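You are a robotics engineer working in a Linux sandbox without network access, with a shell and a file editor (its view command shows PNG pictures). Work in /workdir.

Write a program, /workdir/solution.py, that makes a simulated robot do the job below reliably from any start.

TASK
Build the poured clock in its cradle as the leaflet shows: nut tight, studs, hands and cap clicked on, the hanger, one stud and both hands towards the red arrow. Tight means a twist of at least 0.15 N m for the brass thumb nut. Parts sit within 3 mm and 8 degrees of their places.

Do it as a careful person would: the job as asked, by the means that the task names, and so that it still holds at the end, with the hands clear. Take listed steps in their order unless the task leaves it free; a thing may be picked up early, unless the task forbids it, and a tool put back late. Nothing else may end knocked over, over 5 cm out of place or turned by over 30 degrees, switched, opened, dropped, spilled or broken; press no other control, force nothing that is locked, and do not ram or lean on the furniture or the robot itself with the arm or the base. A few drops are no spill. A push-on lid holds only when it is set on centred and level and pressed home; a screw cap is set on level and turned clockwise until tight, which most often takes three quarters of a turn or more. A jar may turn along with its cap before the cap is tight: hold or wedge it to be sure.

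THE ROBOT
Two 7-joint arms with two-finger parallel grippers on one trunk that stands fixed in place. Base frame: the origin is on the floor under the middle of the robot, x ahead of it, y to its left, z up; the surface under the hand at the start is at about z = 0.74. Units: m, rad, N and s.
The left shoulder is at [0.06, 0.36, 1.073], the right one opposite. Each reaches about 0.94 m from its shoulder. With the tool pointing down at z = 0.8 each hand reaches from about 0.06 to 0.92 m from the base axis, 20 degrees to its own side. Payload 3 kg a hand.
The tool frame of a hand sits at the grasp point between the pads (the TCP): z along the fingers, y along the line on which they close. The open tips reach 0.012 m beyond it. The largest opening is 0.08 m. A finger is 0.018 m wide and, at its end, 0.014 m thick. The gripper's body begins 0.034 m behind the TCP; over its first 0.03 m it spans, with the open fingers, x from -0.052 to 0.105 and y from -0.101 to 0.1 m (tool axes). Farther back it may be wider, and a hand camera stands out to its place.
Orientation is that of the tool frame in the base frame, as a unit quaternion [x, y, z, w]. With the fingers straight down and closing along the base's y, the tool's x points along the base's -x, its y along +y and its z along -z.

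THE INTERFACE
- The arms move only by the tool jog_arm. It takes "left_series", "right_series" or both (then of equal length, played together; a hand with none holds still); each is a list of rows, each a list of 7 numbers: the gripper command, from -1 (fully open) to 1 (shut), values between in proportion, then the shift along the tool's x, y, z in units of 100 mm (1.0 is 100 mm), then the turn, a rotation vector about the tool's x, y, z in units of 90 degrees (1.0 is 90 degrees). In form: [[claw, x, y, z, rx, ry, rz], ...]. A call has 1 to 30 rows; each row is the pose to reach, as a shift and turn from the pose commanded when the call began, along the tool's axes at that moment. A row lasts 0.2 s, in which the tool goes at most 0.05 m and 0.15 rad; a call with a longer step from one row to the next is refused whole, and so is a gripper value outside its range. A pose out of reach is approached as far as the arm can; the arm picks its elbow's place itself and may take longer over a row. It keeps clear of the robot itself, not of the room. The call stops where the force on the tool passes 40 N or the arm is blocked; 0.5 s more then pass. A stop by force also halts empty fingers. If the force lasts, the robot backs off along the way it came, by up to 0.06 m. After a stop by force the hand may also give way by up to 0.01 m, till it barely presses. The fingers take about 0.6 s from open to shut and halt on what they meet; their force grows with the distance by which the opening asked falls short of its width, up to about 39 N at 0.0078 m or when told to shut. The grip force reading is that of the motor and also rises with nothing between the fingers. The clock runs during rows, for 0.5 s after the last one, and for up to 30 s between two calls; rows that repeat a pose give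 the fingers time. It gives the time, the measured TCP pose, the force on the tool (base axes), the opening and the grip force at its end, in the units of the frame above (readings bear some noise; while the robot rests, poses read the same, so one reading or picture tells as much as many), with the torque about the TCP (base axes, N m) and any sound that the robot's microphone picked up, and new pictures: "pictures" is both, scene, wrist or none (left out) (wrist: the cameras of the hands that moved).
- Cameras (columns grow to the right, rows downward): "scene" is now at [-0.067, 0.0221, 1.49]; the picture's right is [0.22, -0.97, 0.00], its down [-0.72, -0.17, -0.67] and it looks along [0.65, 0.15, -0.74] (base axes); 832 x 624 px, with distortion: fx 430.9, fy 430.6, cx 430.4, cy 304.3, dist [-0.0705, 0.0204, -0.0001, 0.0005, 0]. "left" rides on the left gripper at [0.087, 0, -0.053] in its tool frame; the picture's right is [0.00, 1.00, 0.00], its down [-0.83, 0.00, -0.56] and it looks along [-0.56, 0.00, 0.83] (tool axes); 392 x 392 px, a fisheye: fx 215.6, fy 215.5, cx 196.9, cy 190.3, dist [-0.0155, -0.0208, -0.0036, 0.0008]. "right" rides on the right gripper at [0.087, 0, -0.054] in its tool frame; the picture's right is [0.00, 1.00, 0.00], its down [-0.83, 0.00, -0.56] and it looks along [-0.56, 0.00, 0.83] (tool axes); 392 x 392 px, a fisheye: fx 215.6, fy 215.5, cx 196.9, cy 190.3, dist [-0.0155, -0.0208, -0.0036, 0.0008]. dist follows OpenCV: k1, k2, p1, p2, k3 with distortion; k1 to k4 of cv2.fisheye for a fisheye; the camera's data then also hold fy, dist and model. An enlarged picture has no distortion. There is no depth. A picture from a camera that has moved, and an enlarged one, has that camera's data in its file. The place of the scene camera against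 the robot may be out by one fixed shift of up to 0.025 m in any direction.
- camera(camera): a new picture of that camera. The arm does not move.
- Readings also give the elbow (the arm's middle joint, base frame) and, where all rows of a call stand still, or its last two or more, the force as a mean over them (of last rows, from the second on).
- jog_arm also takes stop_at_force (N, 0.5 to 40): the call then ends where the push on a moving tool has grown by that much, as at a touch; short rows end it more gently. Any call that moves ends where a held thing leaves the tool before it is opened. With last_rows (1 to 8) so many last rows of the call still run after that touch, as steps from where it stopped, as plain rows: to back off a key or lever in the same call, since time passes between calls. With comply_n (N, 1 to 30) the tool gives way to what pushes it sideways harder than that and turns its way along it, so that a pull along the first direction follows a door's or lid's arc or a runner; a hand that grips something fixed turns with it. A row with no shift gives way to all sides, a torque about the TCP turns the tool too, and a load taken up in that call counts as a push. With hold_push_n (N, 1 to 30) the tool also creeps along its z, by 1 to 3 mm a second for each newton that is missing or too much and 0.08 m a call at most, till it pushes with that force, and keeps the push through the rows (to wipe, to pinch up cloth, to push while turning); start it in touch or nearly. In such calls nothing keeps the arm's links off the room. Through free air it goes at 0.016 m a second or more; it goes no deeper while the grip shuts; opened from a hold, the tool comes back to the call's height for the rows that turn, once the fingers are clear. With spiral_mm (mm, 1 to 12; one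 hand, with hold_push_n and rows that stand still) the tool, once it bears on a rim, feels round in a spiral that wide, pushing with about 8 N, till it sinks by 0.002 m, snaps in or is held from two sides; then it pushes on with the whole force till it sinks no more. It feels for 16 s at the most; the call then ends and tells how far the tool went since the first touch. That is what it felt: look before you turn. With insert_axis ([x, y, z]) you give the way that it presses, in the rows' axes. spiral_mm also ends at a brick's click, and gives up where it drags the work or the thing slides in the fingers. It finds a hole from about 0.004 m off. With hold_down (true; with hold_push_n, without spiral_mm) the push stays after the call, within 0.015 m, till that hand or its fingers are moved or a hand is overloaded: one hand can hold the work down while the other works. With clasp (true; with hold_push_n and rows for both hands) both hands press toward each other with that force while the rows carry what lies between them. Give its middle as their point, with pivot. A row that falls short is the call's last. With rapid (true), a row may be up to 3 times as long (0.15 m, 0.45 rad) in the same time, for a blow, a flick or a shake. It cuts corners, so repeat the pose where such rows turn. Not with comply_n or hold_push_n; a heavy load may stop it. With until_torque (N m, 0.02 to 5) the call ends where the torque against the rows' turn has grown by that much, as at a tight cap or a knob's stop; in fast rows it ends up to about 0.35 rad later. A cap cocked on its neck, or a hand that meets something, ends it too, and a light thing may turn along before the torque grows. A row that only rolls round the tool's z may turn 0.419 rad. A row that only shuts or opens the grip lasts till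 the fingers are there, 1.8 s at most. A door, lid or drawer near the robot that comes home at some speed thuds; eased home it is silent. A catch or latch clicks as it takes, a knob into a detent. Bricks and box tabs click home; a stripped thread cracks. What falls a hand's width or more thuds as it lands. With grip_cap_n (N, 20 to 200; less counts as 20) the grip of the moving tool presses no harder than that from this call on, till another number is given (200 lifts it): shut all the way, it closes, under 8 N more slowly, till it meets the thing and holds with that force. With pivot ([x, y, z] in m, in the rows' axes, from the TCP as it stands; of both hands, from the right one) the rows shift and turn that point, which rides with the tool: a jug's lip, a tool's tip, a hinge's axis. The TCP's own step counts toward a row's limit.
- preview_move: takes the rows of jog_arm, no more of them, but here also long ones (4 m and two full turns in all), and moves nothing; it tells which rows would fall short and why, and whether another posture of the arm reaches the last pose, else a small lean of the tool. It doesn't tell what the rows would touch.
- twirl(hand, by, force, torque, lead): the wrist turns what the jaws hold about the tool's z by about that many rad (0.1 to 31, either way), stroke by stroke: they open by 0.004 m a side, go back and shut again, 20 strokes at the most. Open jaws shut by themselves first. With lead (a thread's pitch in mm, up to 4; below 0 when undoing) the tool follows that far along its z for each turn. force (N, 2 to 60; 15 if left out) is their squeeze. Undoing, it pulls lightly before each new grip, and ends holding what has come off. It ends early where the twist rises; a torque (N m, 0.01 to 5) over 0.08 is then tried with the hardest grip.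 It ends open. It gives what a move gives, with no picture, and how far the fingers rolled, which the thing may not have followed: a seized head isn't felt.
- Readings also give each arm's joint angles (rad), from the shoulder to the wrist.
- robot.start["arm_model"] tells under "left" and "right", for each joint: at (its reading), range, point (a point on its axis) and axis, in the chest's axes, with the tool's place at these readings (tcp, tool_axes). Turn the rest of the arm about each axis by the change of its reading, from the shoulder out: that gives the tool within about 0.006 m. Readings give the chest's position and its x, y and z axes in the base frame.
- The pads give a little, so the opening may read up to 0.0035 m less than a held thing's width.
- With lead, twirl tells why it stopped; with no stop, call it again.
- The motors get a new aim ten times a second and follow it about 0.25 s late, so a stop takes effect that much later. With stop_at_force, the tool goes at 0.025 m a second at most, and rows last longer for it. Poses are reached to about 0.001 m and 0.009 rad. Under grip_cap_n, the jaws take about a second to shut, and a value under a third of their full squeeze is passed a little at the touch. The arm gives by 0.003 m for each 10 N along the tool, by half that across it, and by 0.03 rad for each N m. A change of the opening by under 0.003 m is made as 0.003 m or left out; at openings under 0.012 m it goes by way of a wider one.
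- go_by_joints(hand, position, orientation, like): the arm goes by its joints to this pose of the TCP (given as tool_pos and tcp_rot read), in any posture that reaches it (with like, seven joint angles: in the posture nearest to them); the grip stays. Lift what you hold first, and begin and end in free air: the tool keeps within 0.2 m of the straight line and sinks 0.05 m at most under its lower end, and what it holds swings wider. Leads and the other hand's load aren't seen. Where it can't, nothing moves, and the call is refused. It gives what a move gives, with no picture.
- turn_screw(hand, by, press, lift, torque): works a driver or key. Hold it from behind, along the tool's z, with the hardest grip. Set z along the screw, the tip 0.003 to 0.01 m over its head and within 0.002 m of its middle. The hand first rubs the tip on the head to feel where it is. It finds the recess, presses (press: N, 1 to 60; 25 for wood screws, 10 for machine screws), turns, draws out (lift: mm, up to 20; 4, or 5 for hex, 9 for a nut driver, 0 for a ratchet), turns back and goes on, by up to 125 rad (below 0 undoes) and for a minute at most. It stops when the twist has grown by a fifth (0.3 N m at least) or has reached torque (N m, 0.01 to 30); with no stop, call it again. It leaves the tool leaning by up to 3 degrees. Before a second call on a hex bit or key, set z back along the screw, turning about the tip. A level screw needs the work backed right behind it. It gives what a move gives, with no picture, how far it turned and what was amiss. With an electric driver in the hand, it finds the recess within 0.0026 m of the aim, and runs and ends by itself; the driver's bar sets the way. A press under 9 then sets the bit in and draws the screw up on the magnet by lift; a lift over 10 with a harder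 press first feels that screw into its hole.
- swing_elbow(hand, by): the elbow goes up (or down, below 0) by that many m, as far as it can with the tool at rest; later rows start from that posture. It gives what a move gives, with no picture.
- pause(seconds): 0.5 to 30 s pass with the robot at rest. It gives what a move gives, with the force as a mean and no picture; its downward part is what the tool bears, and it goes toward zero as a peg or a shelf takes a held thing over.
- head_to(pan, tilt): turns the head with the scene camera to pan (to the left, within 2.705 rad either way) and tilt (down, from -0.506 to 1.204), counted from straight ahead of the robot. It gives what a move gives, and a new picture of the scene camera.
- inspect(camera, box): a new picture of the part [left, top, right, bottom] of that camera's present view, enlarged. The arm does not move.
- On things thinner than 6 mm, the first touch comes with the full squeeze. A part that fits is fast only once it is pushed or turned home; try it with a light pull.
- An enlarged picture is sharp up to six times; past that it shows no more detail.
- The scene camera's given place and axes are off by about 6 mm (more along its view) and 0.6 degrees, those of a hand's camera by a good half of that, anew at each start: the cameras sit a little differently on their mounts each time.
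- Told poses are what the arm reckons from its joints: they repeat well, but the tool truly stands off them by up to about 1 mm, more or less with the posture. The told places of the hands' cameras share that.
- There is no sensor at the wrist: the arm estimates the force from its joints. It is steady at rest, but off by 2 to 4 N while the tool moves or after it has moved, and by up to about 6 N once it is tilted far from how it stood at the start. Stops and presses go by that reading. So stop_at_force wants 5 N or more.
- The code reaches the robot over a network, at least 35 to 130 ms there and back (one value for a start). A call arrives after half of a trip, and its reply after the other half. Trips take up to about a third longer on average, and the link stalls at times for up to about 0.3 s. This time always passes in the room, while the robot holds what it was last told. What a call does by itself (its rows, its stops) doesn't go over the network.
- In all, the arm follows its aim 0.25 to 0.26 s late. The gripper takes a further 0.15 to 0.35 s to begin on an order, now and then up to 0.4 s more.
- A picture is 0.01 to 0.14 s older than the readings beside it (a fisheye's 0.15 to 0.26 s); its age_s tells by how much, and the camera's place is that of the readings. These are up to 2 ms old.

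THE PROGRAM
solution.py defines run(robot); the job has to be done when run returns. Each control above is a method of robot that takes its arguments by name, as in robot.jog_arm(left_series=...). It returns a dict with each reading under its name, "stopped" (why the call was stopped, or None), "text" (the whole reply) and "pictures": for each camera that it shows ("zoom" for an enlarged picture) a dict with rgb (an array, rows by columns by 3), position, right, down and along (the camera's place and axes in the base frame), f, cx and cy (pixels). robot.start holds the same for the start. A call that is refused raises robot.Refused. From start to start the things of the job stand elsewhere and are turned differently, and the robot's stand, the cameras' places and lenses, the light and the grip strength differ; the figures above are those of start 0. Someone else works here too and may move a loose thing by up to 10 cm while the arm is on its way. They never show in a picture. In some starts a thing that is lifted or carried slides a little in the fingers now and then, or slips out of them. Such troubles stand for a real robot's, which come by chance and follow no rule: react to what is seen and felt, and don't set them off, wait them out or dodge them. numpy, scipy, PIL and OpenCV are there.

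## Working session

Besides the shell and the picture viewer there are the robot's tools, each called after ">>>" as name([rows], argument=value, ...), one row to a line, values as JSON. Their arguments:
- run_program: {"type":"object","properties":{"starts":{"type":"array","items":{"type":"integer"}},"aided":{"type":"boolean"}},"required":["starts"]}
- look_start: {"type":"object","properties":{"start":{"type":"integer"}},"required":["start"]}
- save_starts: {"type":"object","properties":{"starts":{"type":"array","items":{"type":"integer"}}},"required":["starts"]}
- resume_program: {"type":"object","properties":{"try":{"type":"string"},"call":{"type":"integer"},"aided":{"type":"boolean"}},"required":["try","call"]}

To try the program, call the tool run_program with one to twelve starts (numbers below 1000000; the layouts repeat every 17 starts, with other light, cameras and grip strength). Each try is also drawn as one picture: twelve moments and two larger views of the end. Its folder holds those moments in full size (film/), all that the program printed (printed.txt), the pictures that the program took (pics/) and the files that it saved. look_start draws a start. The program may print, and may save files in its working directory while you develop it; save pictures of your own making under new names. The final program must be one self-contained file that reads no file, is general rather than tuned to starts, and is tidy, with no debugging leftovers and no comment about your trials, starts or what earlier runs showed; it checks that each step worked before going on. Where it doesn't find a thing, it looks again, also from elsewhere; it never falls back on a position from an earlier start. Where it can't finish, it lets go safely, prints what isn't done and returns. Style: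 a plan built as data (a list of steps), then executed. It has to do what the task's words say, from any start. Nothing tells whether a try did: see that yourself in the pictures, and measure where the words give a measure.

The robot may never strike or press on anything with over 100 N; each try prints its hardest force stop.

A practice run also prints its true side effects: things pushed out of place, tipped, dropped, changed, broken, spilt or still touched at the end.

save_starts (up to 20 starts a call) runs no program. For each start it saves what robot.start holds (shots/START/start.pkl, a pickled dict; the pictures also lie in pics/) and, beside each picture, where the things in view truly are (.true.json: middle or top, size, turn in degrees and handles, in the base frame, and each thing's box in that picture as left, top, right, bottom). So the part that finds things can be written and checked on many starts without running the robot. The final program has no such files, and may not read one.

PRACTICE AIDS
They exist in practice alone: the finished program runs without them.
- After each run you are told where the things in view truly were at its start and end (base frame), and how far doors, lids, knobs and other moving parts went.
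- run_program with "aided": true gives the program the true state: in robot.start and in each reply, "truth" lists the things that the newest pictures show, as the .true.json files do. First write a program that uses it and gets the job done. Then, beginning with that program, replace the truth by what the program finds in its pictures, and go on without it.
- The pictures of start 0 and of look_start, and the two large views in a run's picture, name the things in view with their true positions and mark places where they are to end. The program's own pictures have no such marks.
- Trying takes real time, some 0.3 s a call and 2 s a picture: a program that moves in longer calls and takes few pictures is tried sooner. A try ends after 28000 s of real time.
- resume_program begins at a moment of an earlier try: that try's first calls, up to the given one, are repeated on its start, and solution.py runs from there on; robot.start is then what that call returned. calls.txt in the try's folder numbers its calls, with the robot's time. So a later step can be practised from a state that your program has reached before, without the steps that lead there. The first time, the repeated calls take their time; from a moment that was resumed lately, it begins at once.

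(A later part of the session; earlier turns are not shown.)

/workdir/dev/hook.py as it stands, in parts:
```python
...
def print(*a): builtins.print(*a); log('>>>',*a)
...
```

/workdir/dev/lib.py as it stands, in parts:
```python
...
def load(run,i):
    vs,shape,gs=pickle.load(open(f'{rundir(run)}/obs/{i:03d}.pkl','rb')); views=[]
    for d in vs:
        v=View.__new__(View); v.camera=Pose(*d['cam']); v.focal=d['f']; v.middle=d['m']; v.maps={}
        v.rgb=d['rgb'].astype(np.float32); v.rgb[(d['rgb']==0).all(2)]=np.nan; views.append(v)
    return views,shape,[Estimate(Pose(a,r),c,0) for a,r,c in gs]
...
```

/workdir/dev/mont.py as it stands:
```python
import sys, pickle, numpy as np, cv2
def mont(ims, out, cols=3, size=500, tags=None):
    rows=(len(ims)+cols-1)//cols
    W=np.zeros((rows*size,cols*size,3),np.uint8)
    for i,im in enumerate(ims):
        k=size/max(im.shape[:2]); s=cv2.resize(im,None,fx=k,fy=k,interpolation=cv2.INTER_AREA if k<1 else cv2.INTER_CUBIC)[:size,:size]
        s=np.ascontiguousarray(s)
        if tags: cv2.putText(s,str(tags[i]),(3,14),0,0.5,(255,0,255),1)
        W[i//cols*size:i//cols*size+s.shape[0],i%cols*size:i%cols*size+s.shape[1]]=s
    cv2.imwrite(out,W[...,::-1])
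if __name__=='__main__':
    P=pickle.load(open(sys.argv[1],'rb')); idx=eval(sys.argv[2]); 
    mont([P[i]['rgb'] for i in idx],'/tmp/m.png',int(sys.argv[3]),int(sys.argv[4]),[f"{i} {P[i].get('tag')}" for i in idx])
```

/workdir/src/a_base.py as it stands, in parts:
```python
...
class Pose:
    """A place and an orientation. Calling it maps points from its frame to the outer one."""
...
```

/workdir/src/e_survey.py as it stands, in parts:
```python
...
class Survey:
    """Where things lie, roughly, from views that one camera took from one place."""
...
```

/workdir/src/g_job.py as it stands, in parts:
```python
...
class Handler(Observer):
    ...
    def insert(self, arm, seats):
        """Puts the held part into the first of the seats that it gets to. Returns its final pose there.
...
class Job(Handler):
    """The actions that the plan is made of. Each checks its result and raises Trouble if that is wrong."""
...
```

View /tmp/m.png

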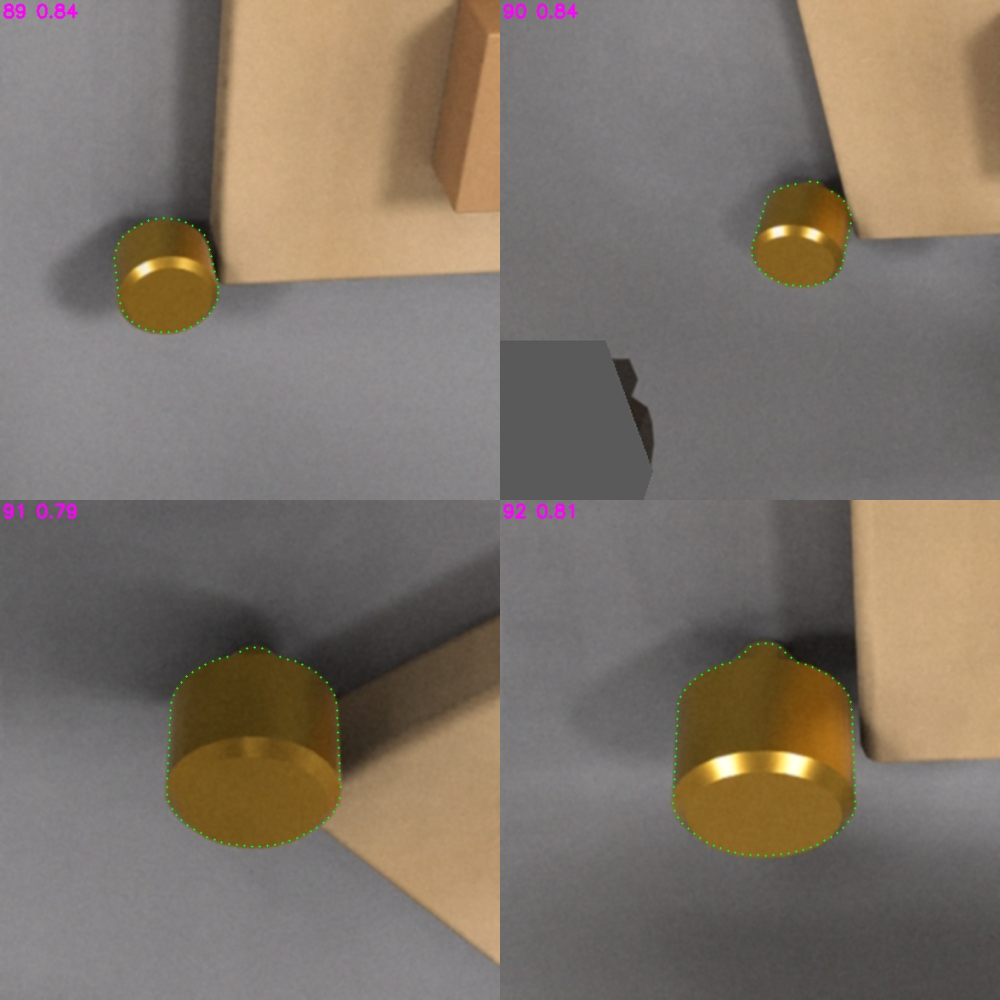

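```bash
cd /workdir; cat dev/t38.py; cat dev/t39.py; for r in runs/064_*; do echo -n "$r: "; grep "skew " $r/log.txt | grep -v obs | awk '{printf "%s ", $2}'; grep "read_skew" $r/log.txt | grep obs | grep -o "face\[[^]]*\]y[-0-9]*" | sed 's/.*y//' | tr '\n' ' '; grep "skew " $r/log.txt | grep -v obs | tail -1 | awk '{print $5}'; done
```

```text
import glob,re,numpy as np
rows=[]; w=lambda a:(a+45)%90-45
for f in sorted(glob.glob('/workdir/runs/047*/log.txt')+glob.glob('/workdir/runs/05[69]*/log.txt')):
    t=open(f).read()
    if '=== step 10' not in t: continue
    cr=re.findall(r'cradle\[[^\]]*\]y(-?\d+)',t[:t.index('=== step 3')]); s3=t[t.index('=== step 3'):t.index('=== step 4')]
    sk=re.findall(r'skew (\S+) \(clock yaw (\S+)\)',s3)
    st=np.array(re.findall(r'stud\[(\d+), (-?\d+), 79[45]\]',t[t.index('=== step 4'):t.index('=== step 5')])[:1],float)
    fy=lambda a,b:re.findall(r'face\[[^\]]*\]y(-?\d+)t0',t[t.index(f'=== step {a}'):t.index(f'=== step {b}') if b else None])
    if len(sk)<2 or not cr: continue
    c=float(cr[-1]); g=lambda x,i:w(float(x[i])-c) if x else np.nan
    rows.append([float(sk[-2][0]),float(sk[-1][0]),g(fy(4,5),0),g(fy(5,6),0),g(fy(7,8),0),g(fy(8,None),-1),w(float(sk[-1][1])-c)])
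R=np.array(rows); print(len(R),'meas before, meas after, true at step 4, 5, 7, end; clock yaw err'); print(np.nanmean(R,0).round(2),np.nanstd(R,0).round(2),np.isfinite(R).sum(0))
from lib import *
import time
for run,i,true in (('059_start228',106,None),('059_start229',113,None),('059_start229',121,None)):
    s=pickle.load(open(f'/workdir/runs/{run}/state10.pkl','rb'))
    class F: start=s['start']
    j=Job(F); j.terrain=T=Terrain(cv2.imdecode(s['heights'],-1)/10000+TABLE)
    views,shape,gs=load(run,i); t=time.time()
    e=identify('cap',views,Pose(gs[0].pose.at),7); st=j.grounded(PARTS['cap'],e.pose)
    print(run,f"{e.support:.2f}",ps(e.pose),'mid',e.pose(PARTS['cap'].middle)*1000,'shift',(st.at-e.pose.at)*1000,f"{time.time()-t:.0f}s"); t=time.time()
    arm,tool,op=plan_pinch(j.arms,T,st(points_of(CAP)),0)
    print('  ',arm.side,tool.at*1000,'hd',bearing(tool.rot[:,1])/DEG-90,'lean',np.arcsin(tool.rot[2,0])/DEG,op*1000,'mid in tool',tool.inverse(st(PARTS['cap'].middle))*1000,f"{time.time()-t:.0f}s")
runs/064_start234: -37.5 -4.0 -1.5 -1.5 -12 22 24 25 -64.0)
runs/064_start235: 8.0 1.0 0.0 0.5 -3 -10 -11 -11 168.8)
runs/064_start236: 4.0 0.5 2.0 -16 -20 -19 -110.2)
runs/064_start237: -20.0 0.5 -40.0 -41.0 0.0 3.0 -7 13 63 62 103 106 -167.2)
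runs/064_start238: 37.0 -1.5 -1.5 29 -10 -10 171.8)
runs/064_start239: -40.5 0.0 -1.5 -14 26 25 26.3)
runs/064_start240: -1.0 4.5 5.0 -1.0 -1.0 -16 -11 -11 -16 -16 -15.2)
runs/064_start241: -6.5 -2.5 -1.0 0.0 -7 -3 -1 0 -0.5)
runs/064_start242: -26.0 -4.5 -1.5 0.5 -13 9 12 14 -166.4)
runs/064_start243: -15.0 -1.0 -1.0 -15 -1 -1 90.5)
runs/064_start244: -12.5 -0.5 -3.5 -2.5 -0.5 -1.5 -13 0 -3 -2 -1 -2 -179.6)
runs/064_start245: -5.0 -0.5 -0.5 -29 -25 -24 -23.9)
```

```bash
cd /workdir; X="lower<insert" W=170 dev/lg 064_start237 3 3 | grep -v "s insert\|survey\|route" | sed -n '12,75p'; X="lower<insert" W=170 dev/lg 064_start240 3 3 | grep -v "s insert\|survey\|route" | sed -n '10,36p'
```

```text
105 238s screw<fit_nut l [654.1 119.8 806,] hd 162 ln 0 rl 0 F[0,-1,0] w35.4 rolled 6.301 M[0.13, 0.01, 0.09]
106 239s lower<screw l [655.3 118.5 806.6] hd 162 ln 0 rl 0 F[0,-1,1] w35.4 
107 267s screw<fit_nut l [653.8 119.5 805.8] hd 161 ln 0 rl 0 F[1,0,0] w35.3 rolled 6.301 M[0.1, 0.05, 0.12]
108 268s lower<screw l [655.4 118.2 807,] hd 161 ln 0 rl 0 F[0,0,0] w35.3 
109 296s screw<fit_nut l [654.2 119.6 806.1] hd 160 ln 0 rl 0 F[1,-1,-1] w35.3 rolled 6.301 M[0.03, 0.1, 0.01]
110 297s lower<screw l [654.5 118.7 805.9] hd 160 ln 0 rl 0 F[1,0,-1] w35.3 
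111 324s screw<fit_nut l [654.6 119.4 806.4] hd 159 ln 0 rl 0 F[0,-1,1] w35.2 rolled 6.301 M[0.12, 0.18, 0.1]
 obs32 read_skew<align_face s0.96 [654.9 119.1 785.4] y-167.2 t0.0 d[0.6 0.3 -1,] || face[654, 119, 789]y-7t0 movement[646, 118, 794]y-167t0
 skew -20.0 (clock y-167.2)
122 344s lower<align_face l [655.2 119.2 807.8] hd -32 ln 0 rl 0 F[0,0,1] w70.0 
123 346s lower<align_face l [655.2 119.1 804.2] hd -32 ln 0 rl 0 F[0,0,0] w70.0 TOUCH
124 348s align_face<fit_nut l [655.8 119.2 804.1] hd -11 ln 0 rl 0 F[0,0,4] w70.0 
 obs34 read_skew<align_face s0.96 [654.9 118.9 784.9] y-167.2 t0.0 d[0,0.2 0.4] || face[654, 119, 789]y13t0 movement[646, 117, 794]y-166t0
 skew 0.5 (clock y-167.2)
 obs36 locate_nut<screw s0.78 [654.6 119.5 741.3] y-167.2 t0.0 d[0.2 0.6 0.4] || cradle[640, 116, 763]y-167t0 face[654, 119, 789]y13t0
137 366s lower<screw l [655.1 119.5 812.7] hd -22 ln 0 rl 0 F[0,-1,0] w32.9 
138 368s lower<screw l [655.2 119.7 805.6] hd -22 ln 0 rl 0 F[2,0,1] w32.9 
139 389s screw<fit_nut l [654.5 118.6 805.5] hd 157 ln 0 rl 0 F[2,0,0] w34.9 rolled 6.301 M[0.21, 0.13, 0.02]
140 390s lower<screw l [654.4 119.9 804.1] hd 157 ln 0 rl 0 F[1,-1,0] w34.9 
141 419s screw<fit_nut l [652.8 120.1 804.3] hd 156 ln 0 rl 0 F[0,-1,0] w34.7 rolled 6.301 M[0.14, 0.02, 0.06]
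142 420s lower<screw l [655,119.3 805.2] hd 156 ln 0 rl 0 F[0,0,0] w34.7 
143 433s screw<fit_nut l [654.6 118.8 805.2] hd 134 ln 0 rl 0 F[2,-2,-1] w34.7 the twist at the wrist rose to the torque asked for rolled 0.209 M[0.01, 0.2, 0.02]
144 434s lower<screw l [654.6 118.8 805.2] hd 134 ln 0 rl 0 F[2,-2,-1] w34.7 
145 456s screw<fit_nut l [654.7 119.6 805,] hd -53 ln 0 rl 0 F[0,-2,-1] w34.8 the twist at the wrist rose to the torque asked for rolled 0.035 M[0.25, 0.07, 0.01]
 obs38 locate_nut<fit_nut s0.82 [655,119.6 739.5] y-167.2 t0.0 d[0.2 0.7 -1.4] || cradle[640, 116, 763]y-167t0 face[655, 120, 789]y63t0
 obs40 read_skew<fit_nut s0.96 [655.2 120.2 785.1] y-167.2 t0.0 d[0.3 1.3 0.2] || face[655, 120, 789]y63t0 nut[655, 120, 796]y59t0
 skew -40.0 (clock y-167.2)
>>> nut tight, a stud hole to the arrow: the face has turned away from the arrow
 obs42 locate_nut<look_into s0.83 [654.9 119.8 739.7] y-167.2 t0.0 d[0.3 0.4 -1.4] || cradle[640, 116, 763]y-167t0 face[655, 120, 789]y63t0
 obs44 locate_nut<screw s0.82 [654.8 119.9 739.6] y-167.2 t0.0 d[0.4 0.3 -1.5] || cradle[640, 116, 763]y-167t0 face[655, 120, 789]y63t0
174 504s lower<screw l [655.3 119.2 813.5] hd -22 ln 0 rl 0 F[0,0,1] w32.7 
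175 506s lower<screw l [655,119.9 805.6] hd -22 ln 0 rl 0 F[1,-1,0] w32.7 
176 551s screw<fit_nut l [654.5 119.9 808.4] hd -21 ln 0 rl 1 F[0,0,-1] w34.7 rolled -6.301 M[0.06, 0.01, 0.07]
 obs46 read_skew<align_face s0.95 [654.5 121.2 785.1] y-167.2 t0.0 d[0.7 1,0,] || face[654, 121, 789]y62t0 nut[654, 120, 797]y53t0
 skew -41.0 (clock y-167.2)
186 567s lower<align_face l [655,120.7 807.7] hd -43 ln 0 rl 0 F[0,-1,1] w69.6 
187 569s lower<align_face l [655.3 120.8 804.1] hd -43 ln 0 rl 0 F[0,-2,1] w69.6 TOUCH
188 573s align_face<fit_nut l [655.6 121.2 804.1] hd -1 ln 0 rl 0 F[1,-1,4] w69.6 
 obs48 read_skew<align_face s0.96 [655.1 120.6 784.9] y-167.2 t0.0 d[0.5 0.6 0.1] || face[655, 121, 789]y103t0 nut[655, 120, 797]y54t0
 skew 0.0 (clock y-167.2)
 obs50 locate_nut<screw s0.80 [654.4 120,740.3] y-167.2 t0.0 d[0.7 0.6 0.6] || cradle[640, 116, 763]y-167t0 face[655, 121, 789]y103t0
201 592s lower<screw l [654.3 119.6 813.4] hd -22 ln 0 rl 0 F[0,-1,1] w32.3 
202 594s lower<screw l [654.8 119.6 805.2] hd -22 ln 0 rl 0 F[0,-1,1] w32.3 
203 622s screw<fit_nut l [654.8 119.9 804.4] hd -141 ln 0 rl 0 F[0,-1,0] w34.7 the twist at the wrist rose to the torque asked for rolled 5.533 M[0.12, 0.18, 0.0]
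204 623s lower<screw l [653.8 120.2 805.4] hd -141 ln 0 rl 0 F[0,-1,-1] w34.7 
205 636s screw<fit_nut l [654,119.9 805.5] hd -153 ln 0 rl 0 F[1,0,0] w35.0 the twist at the wrist rose to the torque asked for rolled 0.14 M[0.21, 0.05, 0.04]
 obs52 locate_nut<fit_nut s0.80 [654.3 120.2 739.8] y-167.2 t0.0 d[0.8 0.4 -1.2] || cradle[640, 117, 763]y-167t0 face[655, 120, 789]y106t0
 obs54 read_skew<fit_nut s0.96 [655.2 120.4 784.9] y-167.2 t0.0 d[0.1 0.2 0,] || face[655, 120, 789]y106t0 nut[654, 120, 796]y60t0
 skew 3.0 (clock y-167.2)
=== step 4 at call 217 real 756s: first stud clicked in
 obs31 spot<sight s0.62 [709.9 74.5 791.4] y-15.2 t0.0 d[0.9 2.5 -1.3] || face[711, 73, 789]y-11t0 movement[719, 71, 794]y-15t0
102 200s lower<screw r [710.1 74.1 807.4] hd 30 ln 0 rl 0 F[-1,1,2] w32.4 
103 229s screw<fit_nut r [710.5 74.6 805.7] hd 28 ln 0 rl 0 F[0,1,0] w34.8 rolled 6.301 M[0.08, 0.1, 0.1]
104 230s lower<screw r [709.5 74.6 807.1] hd 28 ln 0 rl 0 F[0,1,0] w34.8 
105 260s screw<fit_nut r [709.6 75.1 806.4] hd 27 ln 0 rl 0 F[0,3,1] w34.8 rolled 6.301 M[0.34, 0.08, 0.11]
106 261s lower<screw r [709.7 74.8 807,] hd 27 ln -1 rl 0 F[-1,3,0] w34.8 
107 290s screw<fit_nut r [710,75.1 806.6] hd 26 ln 0 rl 0 F[0,3,1] w34.8 rolled 6.301 M[0.38, 0.15, 0.08]
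108 291s lower<screw r [709,74,806.7] hd 26 ln 0 rl 0 F[0,2,1] w34.8 
109 320s screw<fit_nut r [710.3 75,805.5] hd 24 ln 0 rl 0 F[-1,1,-1] w34.8 rolled 6.301 M[0.24, 0.25, 0.1]
 obs32 read_skew<align_face s0.95 [710.6 75.5 786.4] y-15.2 t0.0 d[0,1.8 0.4] || face[711, 75, 789]y-16t0 nut[710, 74, 798]y11t0
 skew -1.0 (clock y-15.2)
 obs34 locate_nut<screw s0.76 [709.8 75.3 741.3] y-15.2 t0.0 d[0.7 0.2 -1.1] || cradle[725, 70, 763]y-15t0 face[711, 75, 789]y-16t0
123 338s lower<screw r [709.7 76.2 814.9] hd 34 ln 0 rl 0 F[-1,3,2] w32.8 
124 340s lower<screw r [710.1 75.4 806.7] hd 34 ln 0 rl 0 F[0,2,1] w32.8 
125 369s screw<fit_nut r [710.2 75.1 805.3] hd 33 ln 0 rl 0 F[-1,3,0] w34.8 rolled 6.301 M[0.38, 0.22, 0.12]
126 370s lower<screw r [710.3 76.2 806.5] hd 33 ln 0 rl 0 F[-1,3,-1] w34.8 
127 400s screw<fit_nut r [708.9 76.3 804.9] hd 32 ln 0 rl 0 F[-1,2,0] w34.4 rolled 6.301 M[0.39, 0.13, 0.04]
128 401s lower<screw r [710.5 75,806.6] hd 32 ln 0 rl 0 F[-2,3,0] w34.4 
129 414s screw<fit_nut r [710.5 75,806.5] hd 19 ln 0 rl 0 F[-2,2,1] w34.4 the twist at the wrist rose to the torque asked for rolled 0.035 M[0.16, 0.2, 0.02]
130 415s lower<screw r [710.5 75,806.5] hd 19 ln 0 rl 0 F[-2,2,1] w34.4 
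131 428s screw<fit_nut r [709.7 74.9 806.4] hd 10 ln 0 rl 0 F[0,3,0] w34.0 the twist at the wrist rose to the torque asked for rolled 0.035 M[0.35, 0.22, 0.03]
 obs36 locate_nut<fit_nut s0.83 [709,74.8 740.8] y-15.2 t0.0 d[-1.6 0.7 -1.6] || cradle[724, 70, 763]y-15t0 face[710, 74, 789]y-11t0
 obs38 read_skew<fit_nut s0.95 [709.6 74.3 786.4] y-15.2 t0.0 d[-1,-1.2 0,] || face[710, 74, 789]y-11t0 nut[710, 74, 796]y3t0
 skew 4.5 (clock y-15.2)
>>> nut tight, a stud hole to the arrow: the face has turned away from the arrow
 obs40 locate_nut<look_into s0.82 [710,74.3 740.4] y-15.2 t0.0 d[0.4 0,-2,] || cradle[724, 70, 763]y-15t0 face[710, 74, 789]y-11t0
 obs42 locate_nut<screw s0.82 [709.8 74.2 740.5] y-15.2 t0.0 d[0.2 0.1 -1.9] || cradle[724, 70, 763]y-15t0 face[710, 74, 789]y-11t0
```

```bash
cd /workdir; X="lower<insert" W=190 dev/lg 064_start243 4 4 | grep -v "s insert" | head -8; X="lower<insert" W=190 dev/lg 064_start244 5 5 | grep -v "s insert" | head -50; X="lower<insert" W=190 dev/lg 064_start239 3 3 | grep -v "s insert" | head -30
```

```text
=== step 4 at call 161 real 566s: first stud clicked in
 survey cra:[735 -13] fac:[756 -12] nut:[748 -13] stu:[665 -210],[790 -405],[782 -252],[799 -331] yel:[665 -241] whi:[668 -302] cap:[826 -175]
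 obs40 fitted<identify s0.44 [665.5 -211.5 754.6] y0.0 t0.0 d[0.2 -1.2 0.2] || yellow[686, -243, 759]y-2t0 stud[598, -251, 756]y26t90
 obs42 fitted<identify s0.44 [665.4 -211.6 754.4] y0.6 t3.1 d[1.8 -1.3 0.3] || yellow[686, -243, 759]y-2t0 stud[598, -251, 756]y26t90
>>> first stud clicked in: the stud is not where it was seen
 survey cra:[735 -13] fac:[756 -12] nut:[748 -13] stu:[791 -405],[597 -248],[782 -252],[799 -331] yel:[665 -241] whi:[668 -302] cap:[826 -175]
 obs44 fitted<identify s0.87 [595.9 -251.5 755.3] y-156.4 t90.3 d[-1.3 -3.7 0.9] || stud[598, -251, 756]y26t90 yellow[686, -243, 759]y-2t0
 route 2.0s none
=== step 5 at call 282 real 948s: second stud clicked in
 survey fac:[709 -70] nut:[700 -70] stu:[765 -72],[785 -421],[841 -361],[752 -285] yel:[620 -235] whi:[625 -296] cap:[592 -71],[724 -281]
 obs70 fitted<identify s0.43 [751.9 -285.3 754.8] y0.0 t0.1 d[0.1 0,0.4] || cap[724, -281, 753]y76t0 stud[709, -354, 756]y-125t90
 obs72 fitted<identify s0.44 [752.3 -284.8 761.9] y-1.3 t175.1 d[1.9 0.6 7.2] || cap[724, -281, 753]y76t0 stud[709, -354, 756]y-125t90
>>> second stud clicked in: the stud is not where it was seen
 survey fac:[694 -60] nut:[700 -70] stu:[785 -421],[829 -356],[706 -352] cap:[592 -71],[727 -283]
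 obs74 measure_clock<survey_bench s0.95 [701.3 -69.9 739.9] y-179.1 t0.0 d[6.9 -10.1 0.1] || cradle[685, -70, 763]y-179t0 face[700, -70, 789]y-2t0
 survey fac:[695 -56] nut:[704 -72] stu:[785 -424],[841 -364],[718 -360] cap:[595 -72]
 obs76 measure_clock<survey_bench s0.95 [701.5 -69.5 740,] y-179.1 t0.0 d[6.1 -13.5 0,] || cradle[685, -70, 763]y-179t0 face[700, -70, 789]y-2t0
 survey fac:[694 -46] nut:[702 -72] stu:[785 -424],[841 -364] cap:[595 -72]
 obs78 measure_clock<survey_bench s0.95 [701.1 -69.5 739.7] y-179.2 t0.0 d[6.7 -23.1 0.3] || cradle[685, -70, 763]y-179t0 face[700, -70, 789]y-2t0
 survey fac:[712 -73] nut:[704 -73] stu:[770 -75],[785 -423],[841 -364],[706 -353] yel:[622 -237] whi:[625 -298] cap:[596 -72],[725 -283]
 obs80 fitted<identify s0.89 [708,-355.2 755.6] y-107.5 t90.1 d[2.4 -1.7 1.2] || stud[709, -354, 756]y-125t90 cap[724, -281, 753]y76t0
 route 1.2s none
 route 1.2s none
 route 1.4s none
 route 14.7s left cost 7.05 mid [-4,0,11] pick [454.7 5.3 755.5] hd -45 ln -20 rl 0 place [623.3 -74.9 804.9] hd -136 ln 70 rl 0
 route 0.3s right cost 0.36 mid [0,0,8.2] pick [710.5 -351.6 763.6] hd 56 ln 0 rl 0 place [460,0,756.7] hd 135 ln 0 rl 0
 obs82 spot<sight s0.82 [707.9 -355,756.1] y-119.3 t90.4 d[0.1 0.2 0.5] || stud[709, -354, 756]y-125t90 cap[724, -281, 753]y76t0
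 obs83 spot<sight s0.86 [707.9 -355.2 755.4] y-122.6 t90.4 d[0,0.1 0.7] || stud[709, -354, 756]y-125t90 cap[724, -281, 753]y76t0
334 956s lower<close_on r [710.5 -351.6 771.5] hd 56 ln 0 rl 0 F[-2,0,0] w23.1 
335 958s lower<close_on r [710.3 -351.8 763.4] hd 56 ln 0 rl 0 F[-2,-1,0] w23.1 
 obs84 see_load<put_down s0.91 [4.2 0.3 8.3] y0.0 t89.4 d[0,0.3 0,]
340 968s lower<put_down r [460.6 0.2 765,] hd 135 ln -1 rl 0 F[-2,0,-3] w11.2 
341 970s lower<put_down r [460.4 0.4 757.2] hd 135 ln -1 rl 0 F[0,-1,0] w11.2 
 survey fac:[698 -60] nut:[705 -72] stu:[785 -422],[842 -363],[459 -2] cap:[596 -73]
 obs85 measure_clock<survey_bench s0.95 [701.1 -69.5 739.9] y-179.2 t0.0 d[3.1 -9.6 0.1] || cradle[685, -70, 763]y-179t0 face[700, -70, 789]y-2t0
 survey fac:[695 -52] nut:[705 -73] stu:[786 -422],[842 -363],[459 -2] cap:[596 -72]
 obs87 measure_clock<survey_bench s0.95 [701.1 -69.6 739.9] y-179.2 t0.0 d[6,-17.3 0.1] || cradle[685, -70, 763]y-179t0 face[700, -70, 789]y-2t0
 survey fac:[712 -72] nut:[705 -72] stu:[769 -75],[785 -422],[842 -363],[460 -2] yel:[621 -237] whi:[625 -297] cap:[596 -73],[726 -283]
 obs89 fitted<identify s0.91 [462.1 -3.3 746.5] y-43.4 t90.2 d[1.6 -1.2 1.1] || stud[461, -2, 747]y-46t90 cradle[685, -70, 763]y-179t0
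 route 4.1s left cost 7.74 mid [-4,0,11] pick [453.9 5.4 755.4] hd -46 ln -20 rl 0 place [704.4 10.3 805.1] hd 74 ln 70 rl 0
 obs91 spot<sight s0.75 [462.3 -3.6 746.4] y-45.0 t90.3 d[0.3 0.4 0.1] || stud[461, -2, 747]y-46t90 cradle[685, -70, 763]y-179t0
 obs92 spot<sight s0.87 [462.5 -3.3 746.1] y-42.1 t90.3 d[0.1 0.3 0.2] || stud[461, -2, 747]y-46t90 cradle[685, -70, 763]y-179t0
382 1077s lower<close_on l [454.3 6,763.2] hd -47 ln -20 rl 0 F[1,-3,1] w22.8 
383 1079s lower<close_on l [454.9 5.2 755.8] hd -46 ln -20 rl 0 F[0,-3,1] w22.8 
 obs93 see_load<spot s0.21 [-7.4 0.3 13.1] y180.0 t110.0 d[0,0.3 0.1]
 obs94 see_load<spot s0.57 [-10.9 0.4 16.6] y180.0 t110.1 d[-3.5 0.4 3.6]
 obs95 spot<sight s0.85 [702.2 1,792,] y89.3 t0.0 d[0.3 0.7 0.1] || stud[708, 23, 807]y7t0 face[700, -70, 789]y-2t0
 obs96 spot<glance s0.21 [701.1 -3.3 791.7] y89.3 t0.0 d[-1.1 -4.3 0.9] || stud[697, -5, 798]y78t90 face[700, -70, 789]y-2t0
 obs97 fitted<identify s0.76 [697.4 -3.8 798.4] y66.8 t90.2 d[-4.5 -5.5 5.2] || stud[697, -5, 798]y78t90 nut[699, -70, 796]y20t0
>>> second stud clicked in: the stud is not in its place
 survey fac:[697 -60] nut:[705 -74] stu:[698 -10],[786 -429],[831 -364] cap:[595 -73]
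 obs99 measure_clock<survey_bench s0.92 [700.5 -70.4 739.6] y-179.0 t0.0 d[3.4 -10,0.4] || cradle[685, -70, 763]y-179t0 face[700, -70, 789]y-2t0
 survey fac:[712 -74] nut:[705 -73] stu:[698 -10],[770 -77],[843 -369],[786 -428] yel:[620 -239] whi:[624 -300] cap:[595 -73],[726 -287]
 obs101 fitted<identify s0.73 [697.3 -3.7 798.3] y70.4 t90.1 d[-3.8 -4.6 5.4] || stud[697, -5, 798]y78t90 nut[699, -70, 796]y20t0
 obs103 fitted<identify s0.57 [697,-3,800] y147.6 t102.5 d[-4.1 -2.3 6.7] || stud[697, -5, 798]y78t90 nut[699, -70, 796]y20t0
 route 2.3s right cost 7.20 mid [-4,0,11] pick [694.9 -15.3 807,] hd 78 ln -20 rl 0 place [694.9 7.3 804.8] hd 134 ln 70 rl 0
 obs105 spot<sight s0.86 [697.1 -4,798.6] y75.8 t90.4 d[0.2 0.3 0.3] || stud[697, -5, 798]y78t90 nut[699, -70, 796]y20t0
 obs106 spot<sight s0.70 [697.4 -4,798.8] y74.8 t90.4 d[0.3 0.1 0.2] || stud[697, -5, 798]y78t90 nut[699, -70, 796]y20t0
=== step 3 at call 97 real 213s: nut tight, a stud hole to the arrow
 survey fac:[638 148] nut:[568 -248] stu:[734 -301],[614 -253],[718 -222],[695 -52],[624 146] yel:[612 -83] whi:[613 -143] cap:[842 -237]
 obs29 fitted<identify s0.84 [569.9 -243.8 749.4] y0.0 t0.2 d[1.7 3.7 0.4] || nut[571, -244, 753]y102t0 stud[617, -249, 756]y-125t0
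 route 0.1s right cost 0.98 mid [-2,0,10.3] pick [568,-244.3 763.8] hd 15 ln 0 rl 0 place [629.2 145.8 813.2] hd 11 ln 0 rl 0
 obs31 spot<sight s0.83 [570.4 -244.4 749.1] y0.0 t0.1 d[0.5 0.6 0.3] || nut[571, -244, 753]y102t0 stud[617, -249, 756]y-125t0
 obs32 spot<sight s0.79 [570.3 -243.9 748.9] y0.0 t0.2 d[0.1 0.5 0.1] || nut[571, -244, 753]y102t0 stud[617, -249, 756]y-125t0
112 240s lower<close_on r [568,-244.5 771.7] hd 15 ln 0 rl 0 F[0,0,1] w32.8 
113 242s lower<close_on r [568.4 -244.6 763.6] hd 15 ln 0 rl 0 F[0,0,1] w32.8 
 !! stopped in row 5 (right hand): the held thing left the tool; the commanded pose is now the measured one
>>> nut tight, a stud hole to the arrow: the nut has slipped out of the fingers
 survey fac:[639 150] nut:[589 -207] stu:[735 -297],[695 -50],[615 -250],[718 -219],[624 147] yel:[613 -80] whi:[615 -141] cap:[842 -233]
 obs33 locate_nut<look_into s0.12 [624.1 145.6 747.5] y26.3 t0.0 d[-7,0.5 4.3] || cradle[645, 154, 763]y26t0 face[633, 146, 789]y-1t0
 obs35 fitted<identify s0.16 [638,147.5 789.4] y22.4 t29.2 d[6.9 1.3 -9.1] || face[633, 146, 789]y-1t0 movement[640, 151, 794]y26t0
 obs37 fitted<identify s0.19 [636.8 142.2 796,] y-148.1 t90.0 d[9.7 -2,-6.9] || face[633, 146, 789]y-1t0 movement[640, 151, 794]y26t0
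 survey fac:[639 150] nut:[589 -207] stu:[735 -297],[615 -250],[695 -50],[719 -219],[624 147] yel:[613 -80] whi:[615 -141] cap:[842 -233]
 obs39 fitted<identify s0.41 [589.9 -207.8 753.4] y0.0 t0.0 d[0.8 -1.1 4.4] || stud[617, -249, 756]y-125t0 nut[666, -174, 753]y82t0
 obs41 fitted<identify s0.40 [590,-208.1 754.6] y89.9 t0.8 d[5.4 -1.4 1.1] || stud[617, -249, 756]y-125t0 nut[666, -174, 753]y82t0
>>> nut tight, a stud hole to the arrow: the nut is not where it was seen
 survey fac:[639 150] nut:[665 -174] stu:[735 -297],[615 -250],[695 -50],[719 -219],[624 147] yel:[613 -80] whi:[615 -141] cap:[842 -233]
 obs43 locate_nut<look_into s0.07 [629.5 142.2 738.3] y26.3 t0.0 d[-1.7 -3.9 -4.9] || cradle[645, 154, 763]y26t0 face[633, 146, 789]y-1t0
 obs45 fitted<identify s0.14 [618.8 148.1 801.9] y-92.1 t25.8 d[-12.3 2,3.5] || face[633, 146, 789]y-1t0 movement[640, 151, 794]y26t0
 obs47 fitted<identify s0.19 [635.6 141.5 800,] y51.4 t89.9 d[8.5 -2.7 -2.9] || movement[640, 151, 794]y26t0 face[633, 146, 789]y-1t0
 survey fac:[639 150] nut:[665 -174] stu:[735 -297],[615 -250],[695 -50],[719 -219],[624 147] yel:[612 -80] whi:[615 -141] cap:[842 -233]
 obs49 fitted<identify s0.84 [664.8 -173.2 749,] y0.0 t0.2 d[0.2 0.7 0,] || nut[666, -174, 753]y82t0 white[641, -142, 759]y-2t0
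 route 0.1s right cost 1.08 mid [-2,0,10.3] pick [664.3 -175.1 763.8] hd 75 ln 0 rl 0 place [629.2 145.8 813.2] hd 11 ln 0 rl 0
 obs51 spot<sight s0.75 [666,-174.1 749.3] y0.0 t0.1 d[1.2 0.9 0.3] || nut[666, -174, 753]y82t0 white[641, -142, 759]y-2t0
 obs52 spot<sight s0.81 [665.4 -174,748.6] y0.0 t0.1 d[0.5 0.1 0.6] || nut[666, -174, 753]y82t0 white[641, -142, 759]y-2t0
171 352s lower<close_on r [665.1 -175.8 771.6] hd 75 ln 0 rl 0 F[0,0,1] w31.9 
172 354s lower<close_on r [665.5 -176.1 763.1] hd 75 ln 0 rl 0 F[0,0,1] w31.9 
 !! stopped in row 1 (right hand): the held thing left the tool; the commanded pose is now the measured one
```

```bash
cd /workdir; ls runs/064_start244/obs/survey*.jpg | tr '\n' ' '; cat dev/sv; cat dev/lib.py; grep -n "survey fac" runs/064_start244/log.txt | cut -c1-60
```

```text
runs/064_start244/obs/survey0008.jpg runs/064_start244/obs/survey0017.jpg runs/064_start244/obs/survey0019.jpg runs/064_start244/obs/survey0050.jpg runs/064_start244/obs/survey0083.jpg runs/064_start244/obs/survey0110.jpg runs/064_start244/obs/survey0183.jpg runs/064_start244/obs/survey0243.jpg runs/064_start244/obs/survey0286.jpg runs/064_start244/obs/survey0295.jpg runs/064_start244/obs/survey0304.jpg runs/064_start244/obs/survey0313.jpg runs/064_start244/obs/survey0323.jpg runs/064_start244/obs/survey0347.jpg runs/064_start244/obs/survey0357.jpg runs/064_start244/obs/survey0367.jpg runs/064_start244/obs/survey0407.jpg runs/064_start244/obs/survey0417.jpg runs/064_start244/obs/survey0463.jpg runs/064_start244/obs/survey0503.jpg runs/064_start244/obs/survey0528.jpg runs/064_start244/obs/survey0538.jpg runs/064_start244/obs/survey0547.jpg runs/064_start244/obs/survey0557.jpg runs/064_start244/obs/survey0603.jpg runs/064_start244/obs/survey0646.jpg runs/064_start244/obs/survey0690.jpg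 #!/usr/bin/env python3
# sv "[(run,call,name),...]" : crops of survey maps round a thing's true place
exec(open('/workdir/dev/lib.py').read())
ims=[]
for run,call,name,*at in eval(sys.argv[1]):
    d=rundir(run); f=[x for x in sorted(glob.glob(d+'/obs/survey*.jpg')) if int(x[-8:-4])>=call][0]
    eye,T=pickle.load(open(f[:-3]+'pkl','rb')); im=cv2.imread(f)[...,::-1]
    c=np.array(at[0])/1000 if at else np.array([t for t in T if name in t['name']][0]['centre']); p=eye+(c-eye)*(eye[2]-BOARD)/(eye[2]-c[2])
    M=np.array([[3,0,200-3*(699-p[1]*1000)],[0,3,200-3*(1049-p[0]*1000)]]); o=cv2.warpAffine(im,M,(400,400),flags=cv2.INTER_CUBIC)
    cv2.putText(o,f"{run[-3:]} {call} {name}",(3,18),0,0.6,(255,0,255),2); ims.append(o)
mont(ims,'/tmp/m.png',4,380)
import sys,glob,pickle,os
sys.path.insert(0,'/workdir/dev')
exec(''.join(open(f).read() for f in sorted(glob.glob('/workdir/src/[a-z]_*.py'))))
np.set_printoptions(precision=2, suppress=True, linewidth=200)
from mont import mont
def rundir(s): return sorted(glob.glob('/workdir/runs/*'+s))[-1]
def load(run,i):
    vs,shape,gs=pickle.load(open(f'{rundir(run)}/obs/{i:03d}.pkl','rb')); views=[]
    for d in vs:
        v=View.__new__(View); v.camera=Pose(*d['cam']); v.focal=d['f']; v.middle=d['m']; v.maps={}
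        v.rgb=d['rgb'].astype(np.float32); v.rgb[(d['rgb']==0).all(2)]=np.nan; views.append(v)
    return views,shape,[Estimate(Pose(a,r),c,0) for a,r,c in gs]
def ps(p): return f"{(p.at*1000).round(1)} yaw {p.yaw/DEG:.1f} tilt {p.tilt/DEG:.1f}"
def draw(view,shape,pose,tag='',margin=8,size=600,spacing=5):
    px=view.project(pose(points_of(shape))); m=margin*MM/view.pixel_size(pose.at)
    c=(px.min(0)+px.max(0))/2; h=np.ptp(px,axis=0).max()/2+m; k=size/(2*h)
    M=np.array([[k,0,size/2-k*c[0]],[0,k,size/2-k*c[1]]])
    im=cv2.warpAffine(np.nan_to_num(view.rgb,nan=90).clip(0,255).astype(np.uint8),M,(size,size),flags=cv2.INTER_CUBIC)
    for p in view.project(view.outline(shape,pose,spacing).points):
        q=M@[*p,1]
        if abs(q).max()<3000: cv2.circle(im,tuple(q.round().astype(int).tolist()),1,(0,255,0),-1)
    cv2.putText(im,tag,(3,20),0,0.7,(255,0,255),2); return im
def tune(make,p0,cases,step=0.3,rounds=3):
    """cases: list of (views,guess). coordinate search on mean squared edge offsets"""
    def score(p):
        sh=make(*p); t=0
        for views,g in cases:
            e=g
            for v in views: e=observe(v,sh,e)
            for v in views:
                o=v.outline(sh,e.pose,2); off,cl,vis=v.edges(o,5); t+=(cl/(1+(off/1.0)**2)).sum()/(vis.sum()+5)
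        return t/sum(len(c[0]) for c in cases)
    p=list(p0); best=score(p)
    for r in range(rounds):
        for i in range(len(p)):
            for sg in (1,-1):
                while True:
                    q=list(p); q[i]+=sg*step; s=score(q)
                    if s<=best: break
                    p,best=q,s
        step/=2
    return np.round(p,2),best
81:   survey fac:[709 -73] nut:[391 -247] stu:[746 -286],[82
110:   survey fac:[709 -71] nut:[706 -71] stu:[748 -284],[78
180:   survey fac:[707 -70] nut:[700 -70] stu:[780 -419],[74
236:   survey fac:[707 -70] nut:[700 -70] stu:[748 -284],[78
281:   survey fac:[709 -70] nut:[700 -70] stu:[765 -72],[785
290:   survey fac:[694 -60] nut:[700 -70] stu:[785 -421],[82
297:   survey fac:[695 -56] nut:[704 -72] stu:[785 -424],[84
304:   survey fac:[694 -46] nut:[702 -72] stu:[785 -424],[84
312:   survey fac:[712 -73] nut:[704 -73] stu:[770 -75],[785
339:   survey fac:[698 -60] nut:[705 -72] stu:[785 -422],[84
347:   survey fac:[695 -52] nut:[705 -73] stu:[786 -422],[84
355:   survey fac:[712 -72] nut:[705 -72] stu:[769 -75],[785
396:   survey fac:[697 -60] nut:[705 -74] stu:[698 -10],[786
404:   survey fac:[712 -74] nut:[705 -73] stu:[698 -10],[770
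453:   survey fac:[712 -75] nut:[705 -74] stu:[701 -1],[770 
495:   survey fac:[712 -73] nut:[705 -73] stu:[695 -143],[70
521:   survey fac:[694 -49] nut:[704 -72] stu:[700 0],[459 -
529:   survey fac:[694 -46] nut:[702 -71] stu:[701 -1],[459 
536:   survey fac:[694 -49] nut:[704 -72] stu:[701 -1],[459 
544:   survey fac:[711 -73] nut:[704 -72] stu:[695 -143],[70
591:   survey fac:[713 -75] nut:[706 -74] stu:[696 -144],[62
636:   survey fac:[713 -73] stu:[703 0],[696 -143],[628 -67]
682:   survey fac:[711 -72] nut:[706 -73] stu:[701 0],[694 -
```

```bash
cd /workdir; python3 - <<'E'
import cv2,numpy as np
a=[cv2.resize(cv2.imread(f'runs/064_start244/obs/survey{n:04d}.jpg'),None,fx=0.7,fy=0.7) for n in (286,304)]
cv2.imwrite('/tmp/m.png',np.vstack(a))
E
```

```text
(no output)
```

View /tmp/m.png

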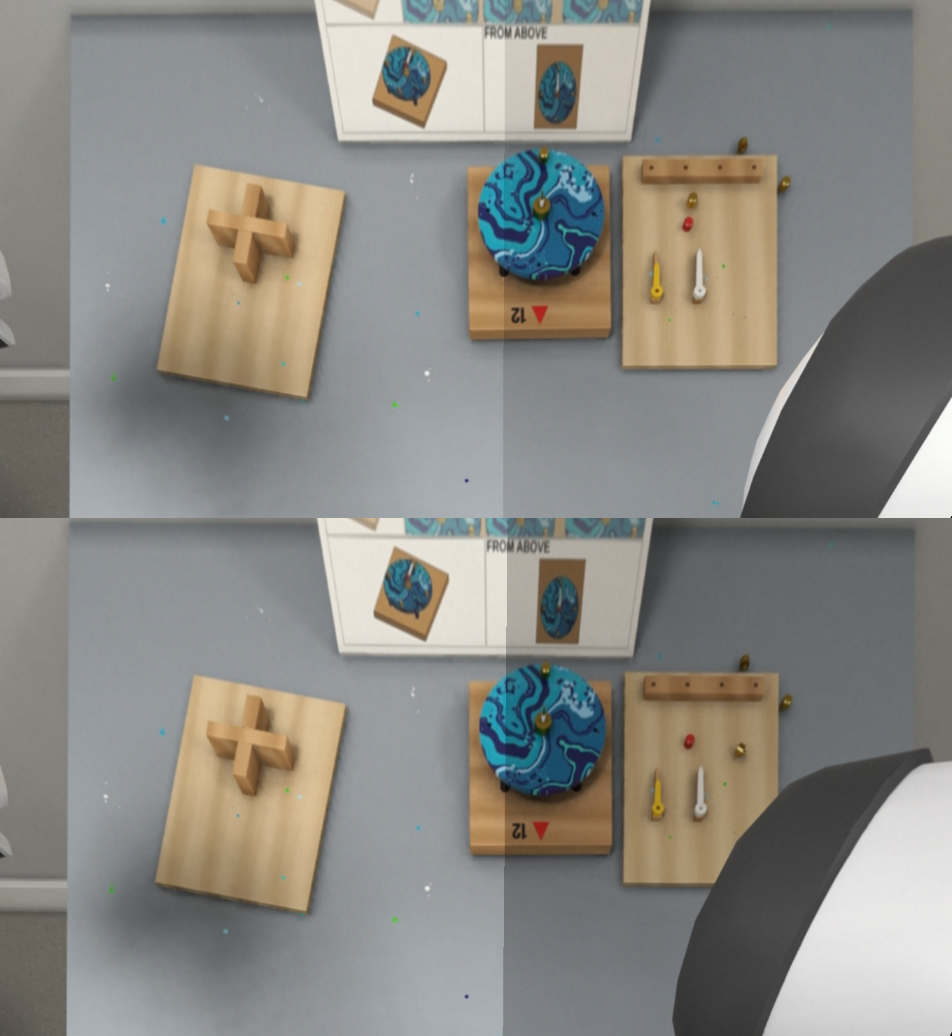

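```bash
cd /workdir; grep "park r \[ 3[34]" runs/064_start244/log.txt | sed 's/hd.*J/ J/' | head -40; python3 - <<'E'
import sys; sys.path.insert(0,'dev')
from lib import *
for st in (244,243,240):
    s=pickle.load(open(f'/workdir/runs/064_start{st}/state3.pkl','rb'))
    class F: start=s['start']
    j=Job(F)
    for a in j.arms: print(st,a.side,a.home,a.chain.rest,a.shoulder, s['start']['pictures']['scene']['position'])
E
```

```text
4 13s travel<park r [ 339.3 -500.4 1010.4]  J[-0.7 -0.7  0.3  2.9  0.2  1.  -0.4] e1.36
15 36s travel<park r [ 342.2 -500.9 1010.9]  J[-0.8 -0.7  0.3  2.9  0.2  1.  -0.4] e1.36
81 177s travel<park r [ 341.2 -500.2 1011.3]  J[-0.8 -0.7  0.3  2.9  0.2  1.  -0.4] e1.36
108 230s travel<park r [ 341.2 -500.2 1010.3]  J[-0.8 -0.7  0.3  2.9  0.2  1.  -0.4] e1.36
181 572s travel<park r [ 340.3 -500.1 1009.6]  J[-0.4 -0.7 -0.1  2.9 -0.   1.  -0.2] e1.37
240 749s travel<park r [ 340.3 -499.8 1010.8]  J[-0.2 -0.7 -0.3  2.9 -0.2  1.  -0. ] e1.37
241 751s park<park r [ 339.7 -500.3 1010.2]  J[-0.8 -0.7  0.3  2.9  0.2  1.  -0.4] e1.36
284 825s travel<park r [ 340.3 -500.  1008.8]  J[-1.  -0.8  0.5  2.9  0.4  1.  -0.5] e1.35
293 845s travel<park r [ 339.4 -499.4 1009.1]  J[-1.  -0.8  0.6  2.9  0.5  1.  -0.6] e1.34
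302 867s travel<park r [ 339.3 -499.1 1010.2]  J[-1.1 -0.8  0.6  2.8  0.5  1.1 -0.6] e1.34
311 888s travel<park r [ 339.4 -499.2 1010.1]  J[-1.1 -0.9  0.7  2.8  0.6  1.1 -0.7] e1.33
320 912s travel<park r [ 339.4 -499.2 1010.7]  J[-2.6  1.1  2.2  2.8 -0.9  1.3  0.5] e1.25
321 917s park<park r [ 340.5 -499.6 1010.1]  J[-0.8 -0.7  0.3  2.9  0.3  1.  -0.4] e1.36
345 982s travel<park r [ 340.3 -499.8 1009.6]  J[-1.  -0.8  0.6  2.8  0.5  1.1 -0.6] e1.34
355 1006s travel<park r [ 340.6 -499.7 1010.2]  J[-1.1 -0.8  0.6  2.8  0.5  1.1 -0.6] e1.33
364 1027s travel<park r [ 340.7 -500.5 1011.3]  J[-2.6  1.1  2.2  2.8 -0.8  1.3  0.5] e1.26
365 1032s park<park r [ 340.1 -499.5 1010.5]  J[-0.8 -0.7  0.3  2.9  0.3  1.  -0.4] e1.36
374 1060s travel<park r [ 340.9 -499.7 1010.9]  J[-0.8 -0.7  0.4  2.9  0.3  1.  -0.4] e1.36
405 1134s travel<park r [ 340.7 -500.3 1008.8]  J[-1.  -0.8  0.6  2.8  0.5  1.  -0.6] e1.34
414 1155s travel<park r [ 340.4 -500.  1010.3]  J[-2.6  1.1  2.2  2.8 -0.9  1.3  0.5] e1.25
415 1160s park<park r [ 340.  -500.3 1009.7]  J[-0.8 -0.7  0.3  2.9  0.3  1.  -0.4] e1.36
460 1256s travel<park r [ 340.4 -500.3 1009.6]  J[-0.2 -0.7 -0.3  2.9 -0.2  1.  -0. ] e1.36
461 1257s park<park r [ 340.4 -499.6 1009.5]  J[-0.8 -0.7  0.3  2.9  0.3  1.  -0.4] e1.36
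501 1331s travel<park r [ 341.8 -501.2 1009.7]  J[-0.7 -0.7  0.2  2.9  0.2  1.  -0.3] e1.37
526 1391s travel<park r [ 341.  -500.2 1010.7]  J[-1.1 -0.8  0.7  2.8  0.5  1.1 -0.6] e1.33
536 1415s travel<park r [ 340.4 -499.5 1010.4]  J[-1.1 -0.9  0.7  2.8  0.6  1.1 -0.6] e1.33
545 1437s travel<park r [ 340.2 -500.2 1010. ]  J[-1.1 -0.8  0.7  2.8  0.6  1.1 -0.6] e1.33
554 1459s travel<park r [ 340.3 -499.5 1010.7]  J[-2.6  1.1  2.2  2.8 -0.9  1.3  0.5] e1.25
555 1464s park<park r [ 339.8 -499.2 1010.3]  J[-0.8 -0.7  0.3  2.9  0.3  1.  -0.4] e1.36
564 1493s travel<park r [ 340.4 -500.6 1009.5]  J[-0.8 -0.7  0.3  2.9  0.3  1.  -0.4] e1.36
644 1640s travel<park r [ 338.3 -498.4 1010. ]  J[-0.8 -0.7  0.3  2.9  0.3  1.  -0.4] e1.36
688 1714s travel<park r [ 341.4 -500.7 1009.5]  J[-0.8 -0.7  0.4  2.9  0.3  1.  -0.4] e1.36
733 1789s travel<park r [ 338.8 -498.2 1010.7]  J[-0.8 -0.7  0.4  2.9  0.3  1.  -0.4] e1.36
244 left [-0.04 -0.75 -0.45  2.86 -0.35  1.01  0.08] [ 0.55 -0.25  0.17  2.31  0.05  1.08  0.69] [0.06 0.36 1.07] [-0.07  0.01  1.49]
244 right [-0.75 -0.72  0.3   2.86  0.24  0.98 -0.39] [-0.95 -0.34  0.01  2.54  0.    0.93 -0.94] [ 0.06 -0.36  1.07] [-0.07  0.01  1.49]
243 left [-0.21 -0.71 -0.27  2.86 -0.21  0.98 -0.04] [ 0.24  0.1   0.12  1.91 -0.01  1.13  0.36] [0.06 0.36 1.07] [-0.06  0.    1.49]
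243 right [-0.27 -0.7  -0.21  2.87 -0.16  0.97 -0.07] [ 0.05 -0.1   0.06  2.18  0.01  1.05  0.1 ] [ 0.06 -0.36  1.07] [-0.06  0.    1.49]
240 left [-0.24 -0.7  -0.24  2.86 -0.19  0.97 -0.06] [ 0.23  0.28  0.11  1.74 -0.03  1.12  0.34] [0.06 0.36 1.07] [-0.06  0.    1.5 ]
240 right [-0.27 -0.7  -0.21  2.87 -0.16  0.97 -0.07] [ 0.1   0.11  0.09  2.01 -0.01  1.02  0.19] [ 0.06 -0.36  1.07] [-0.06  0.    1.5 ]
```

```bash
cd /workdir; cat > dev/t40.py <<'E'
from lib import *
class V:
    def __init__(s,f):
        s.im=cv2.imread(f)[::-1,::-1,::-1].astype(np.float32); s.im[s.im.sum(2)==0]=np.nan
        s.camera=Pose(pickle.load(open(f[:-3]+'pkl','rb'))[0])
    def sample(s,p): return s.im.copy()
if __name__=='__main__':
  ims=[]
  for n in (286,304):
    v=V(f'/workdir/runs/064_start244/obs/survey{n:04d}.jpg'); rgb=v.im; w=rgb[...,0]/rgb[...,2]
    tint=np.nanpercentile(w[::4,::4],25); print(tint,[ (np.median(w[50:150,a:b]).round(3),np.median(rgb[50:150,a:b],axis=(0,1))) for a,b in ((400,600),(600,630),(660,700),(700,900))],np.median(w[500:700,50:150]))
    S=Survey([v]); g=abs(w/tint-1)<0.05
    ims.append(cv2.resize(np.dstack([g,S.bench,S.blue])[::-1,::-1].astype(np.uint8)*200,None,fx=0.5,fy=0.5))
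  cv2.imwrite('/tmp/m.png',np.vstack(ims)[...,::-1])
E
cd dev; python3 t40.py; rm -rf __pycache__
```

```text
0.9457364 [(np.float32(0.946), array([138., 142., 146.], dtype=float32)), (np.float32(0.947), array([142., 147., 150.], dtype=float32)), (np.float32(0.948), array([164., 169., 173.], dtype=float32)), (np.float32(0.948), array([156., 161., 165.], dtype=float32))] 0.944
0.94409937 [(np.float32(0.938), array([116., 120., 124.], dtype=float32)), (np.float32(0.938), array([120., 124., 128.], dtype=float32)), (np.float32(0.949), array([164., 169., 173.], dtype=float32)), (np.float32(0.948), array([156., 161., 165.], dtype=float32))] 0.9357798/workdir/dev/t40.py:10: RuntimeWarning: divide by zero encountered in divide
  v=V(f'/workdir/runs/064_start244/obs/survey{n:04d}.jpg'); rgb=v.im; w=rgb[...,0]/rgb[...,2]
<string>:794: RuntimeWarning: divide by zero encountered in divide
```

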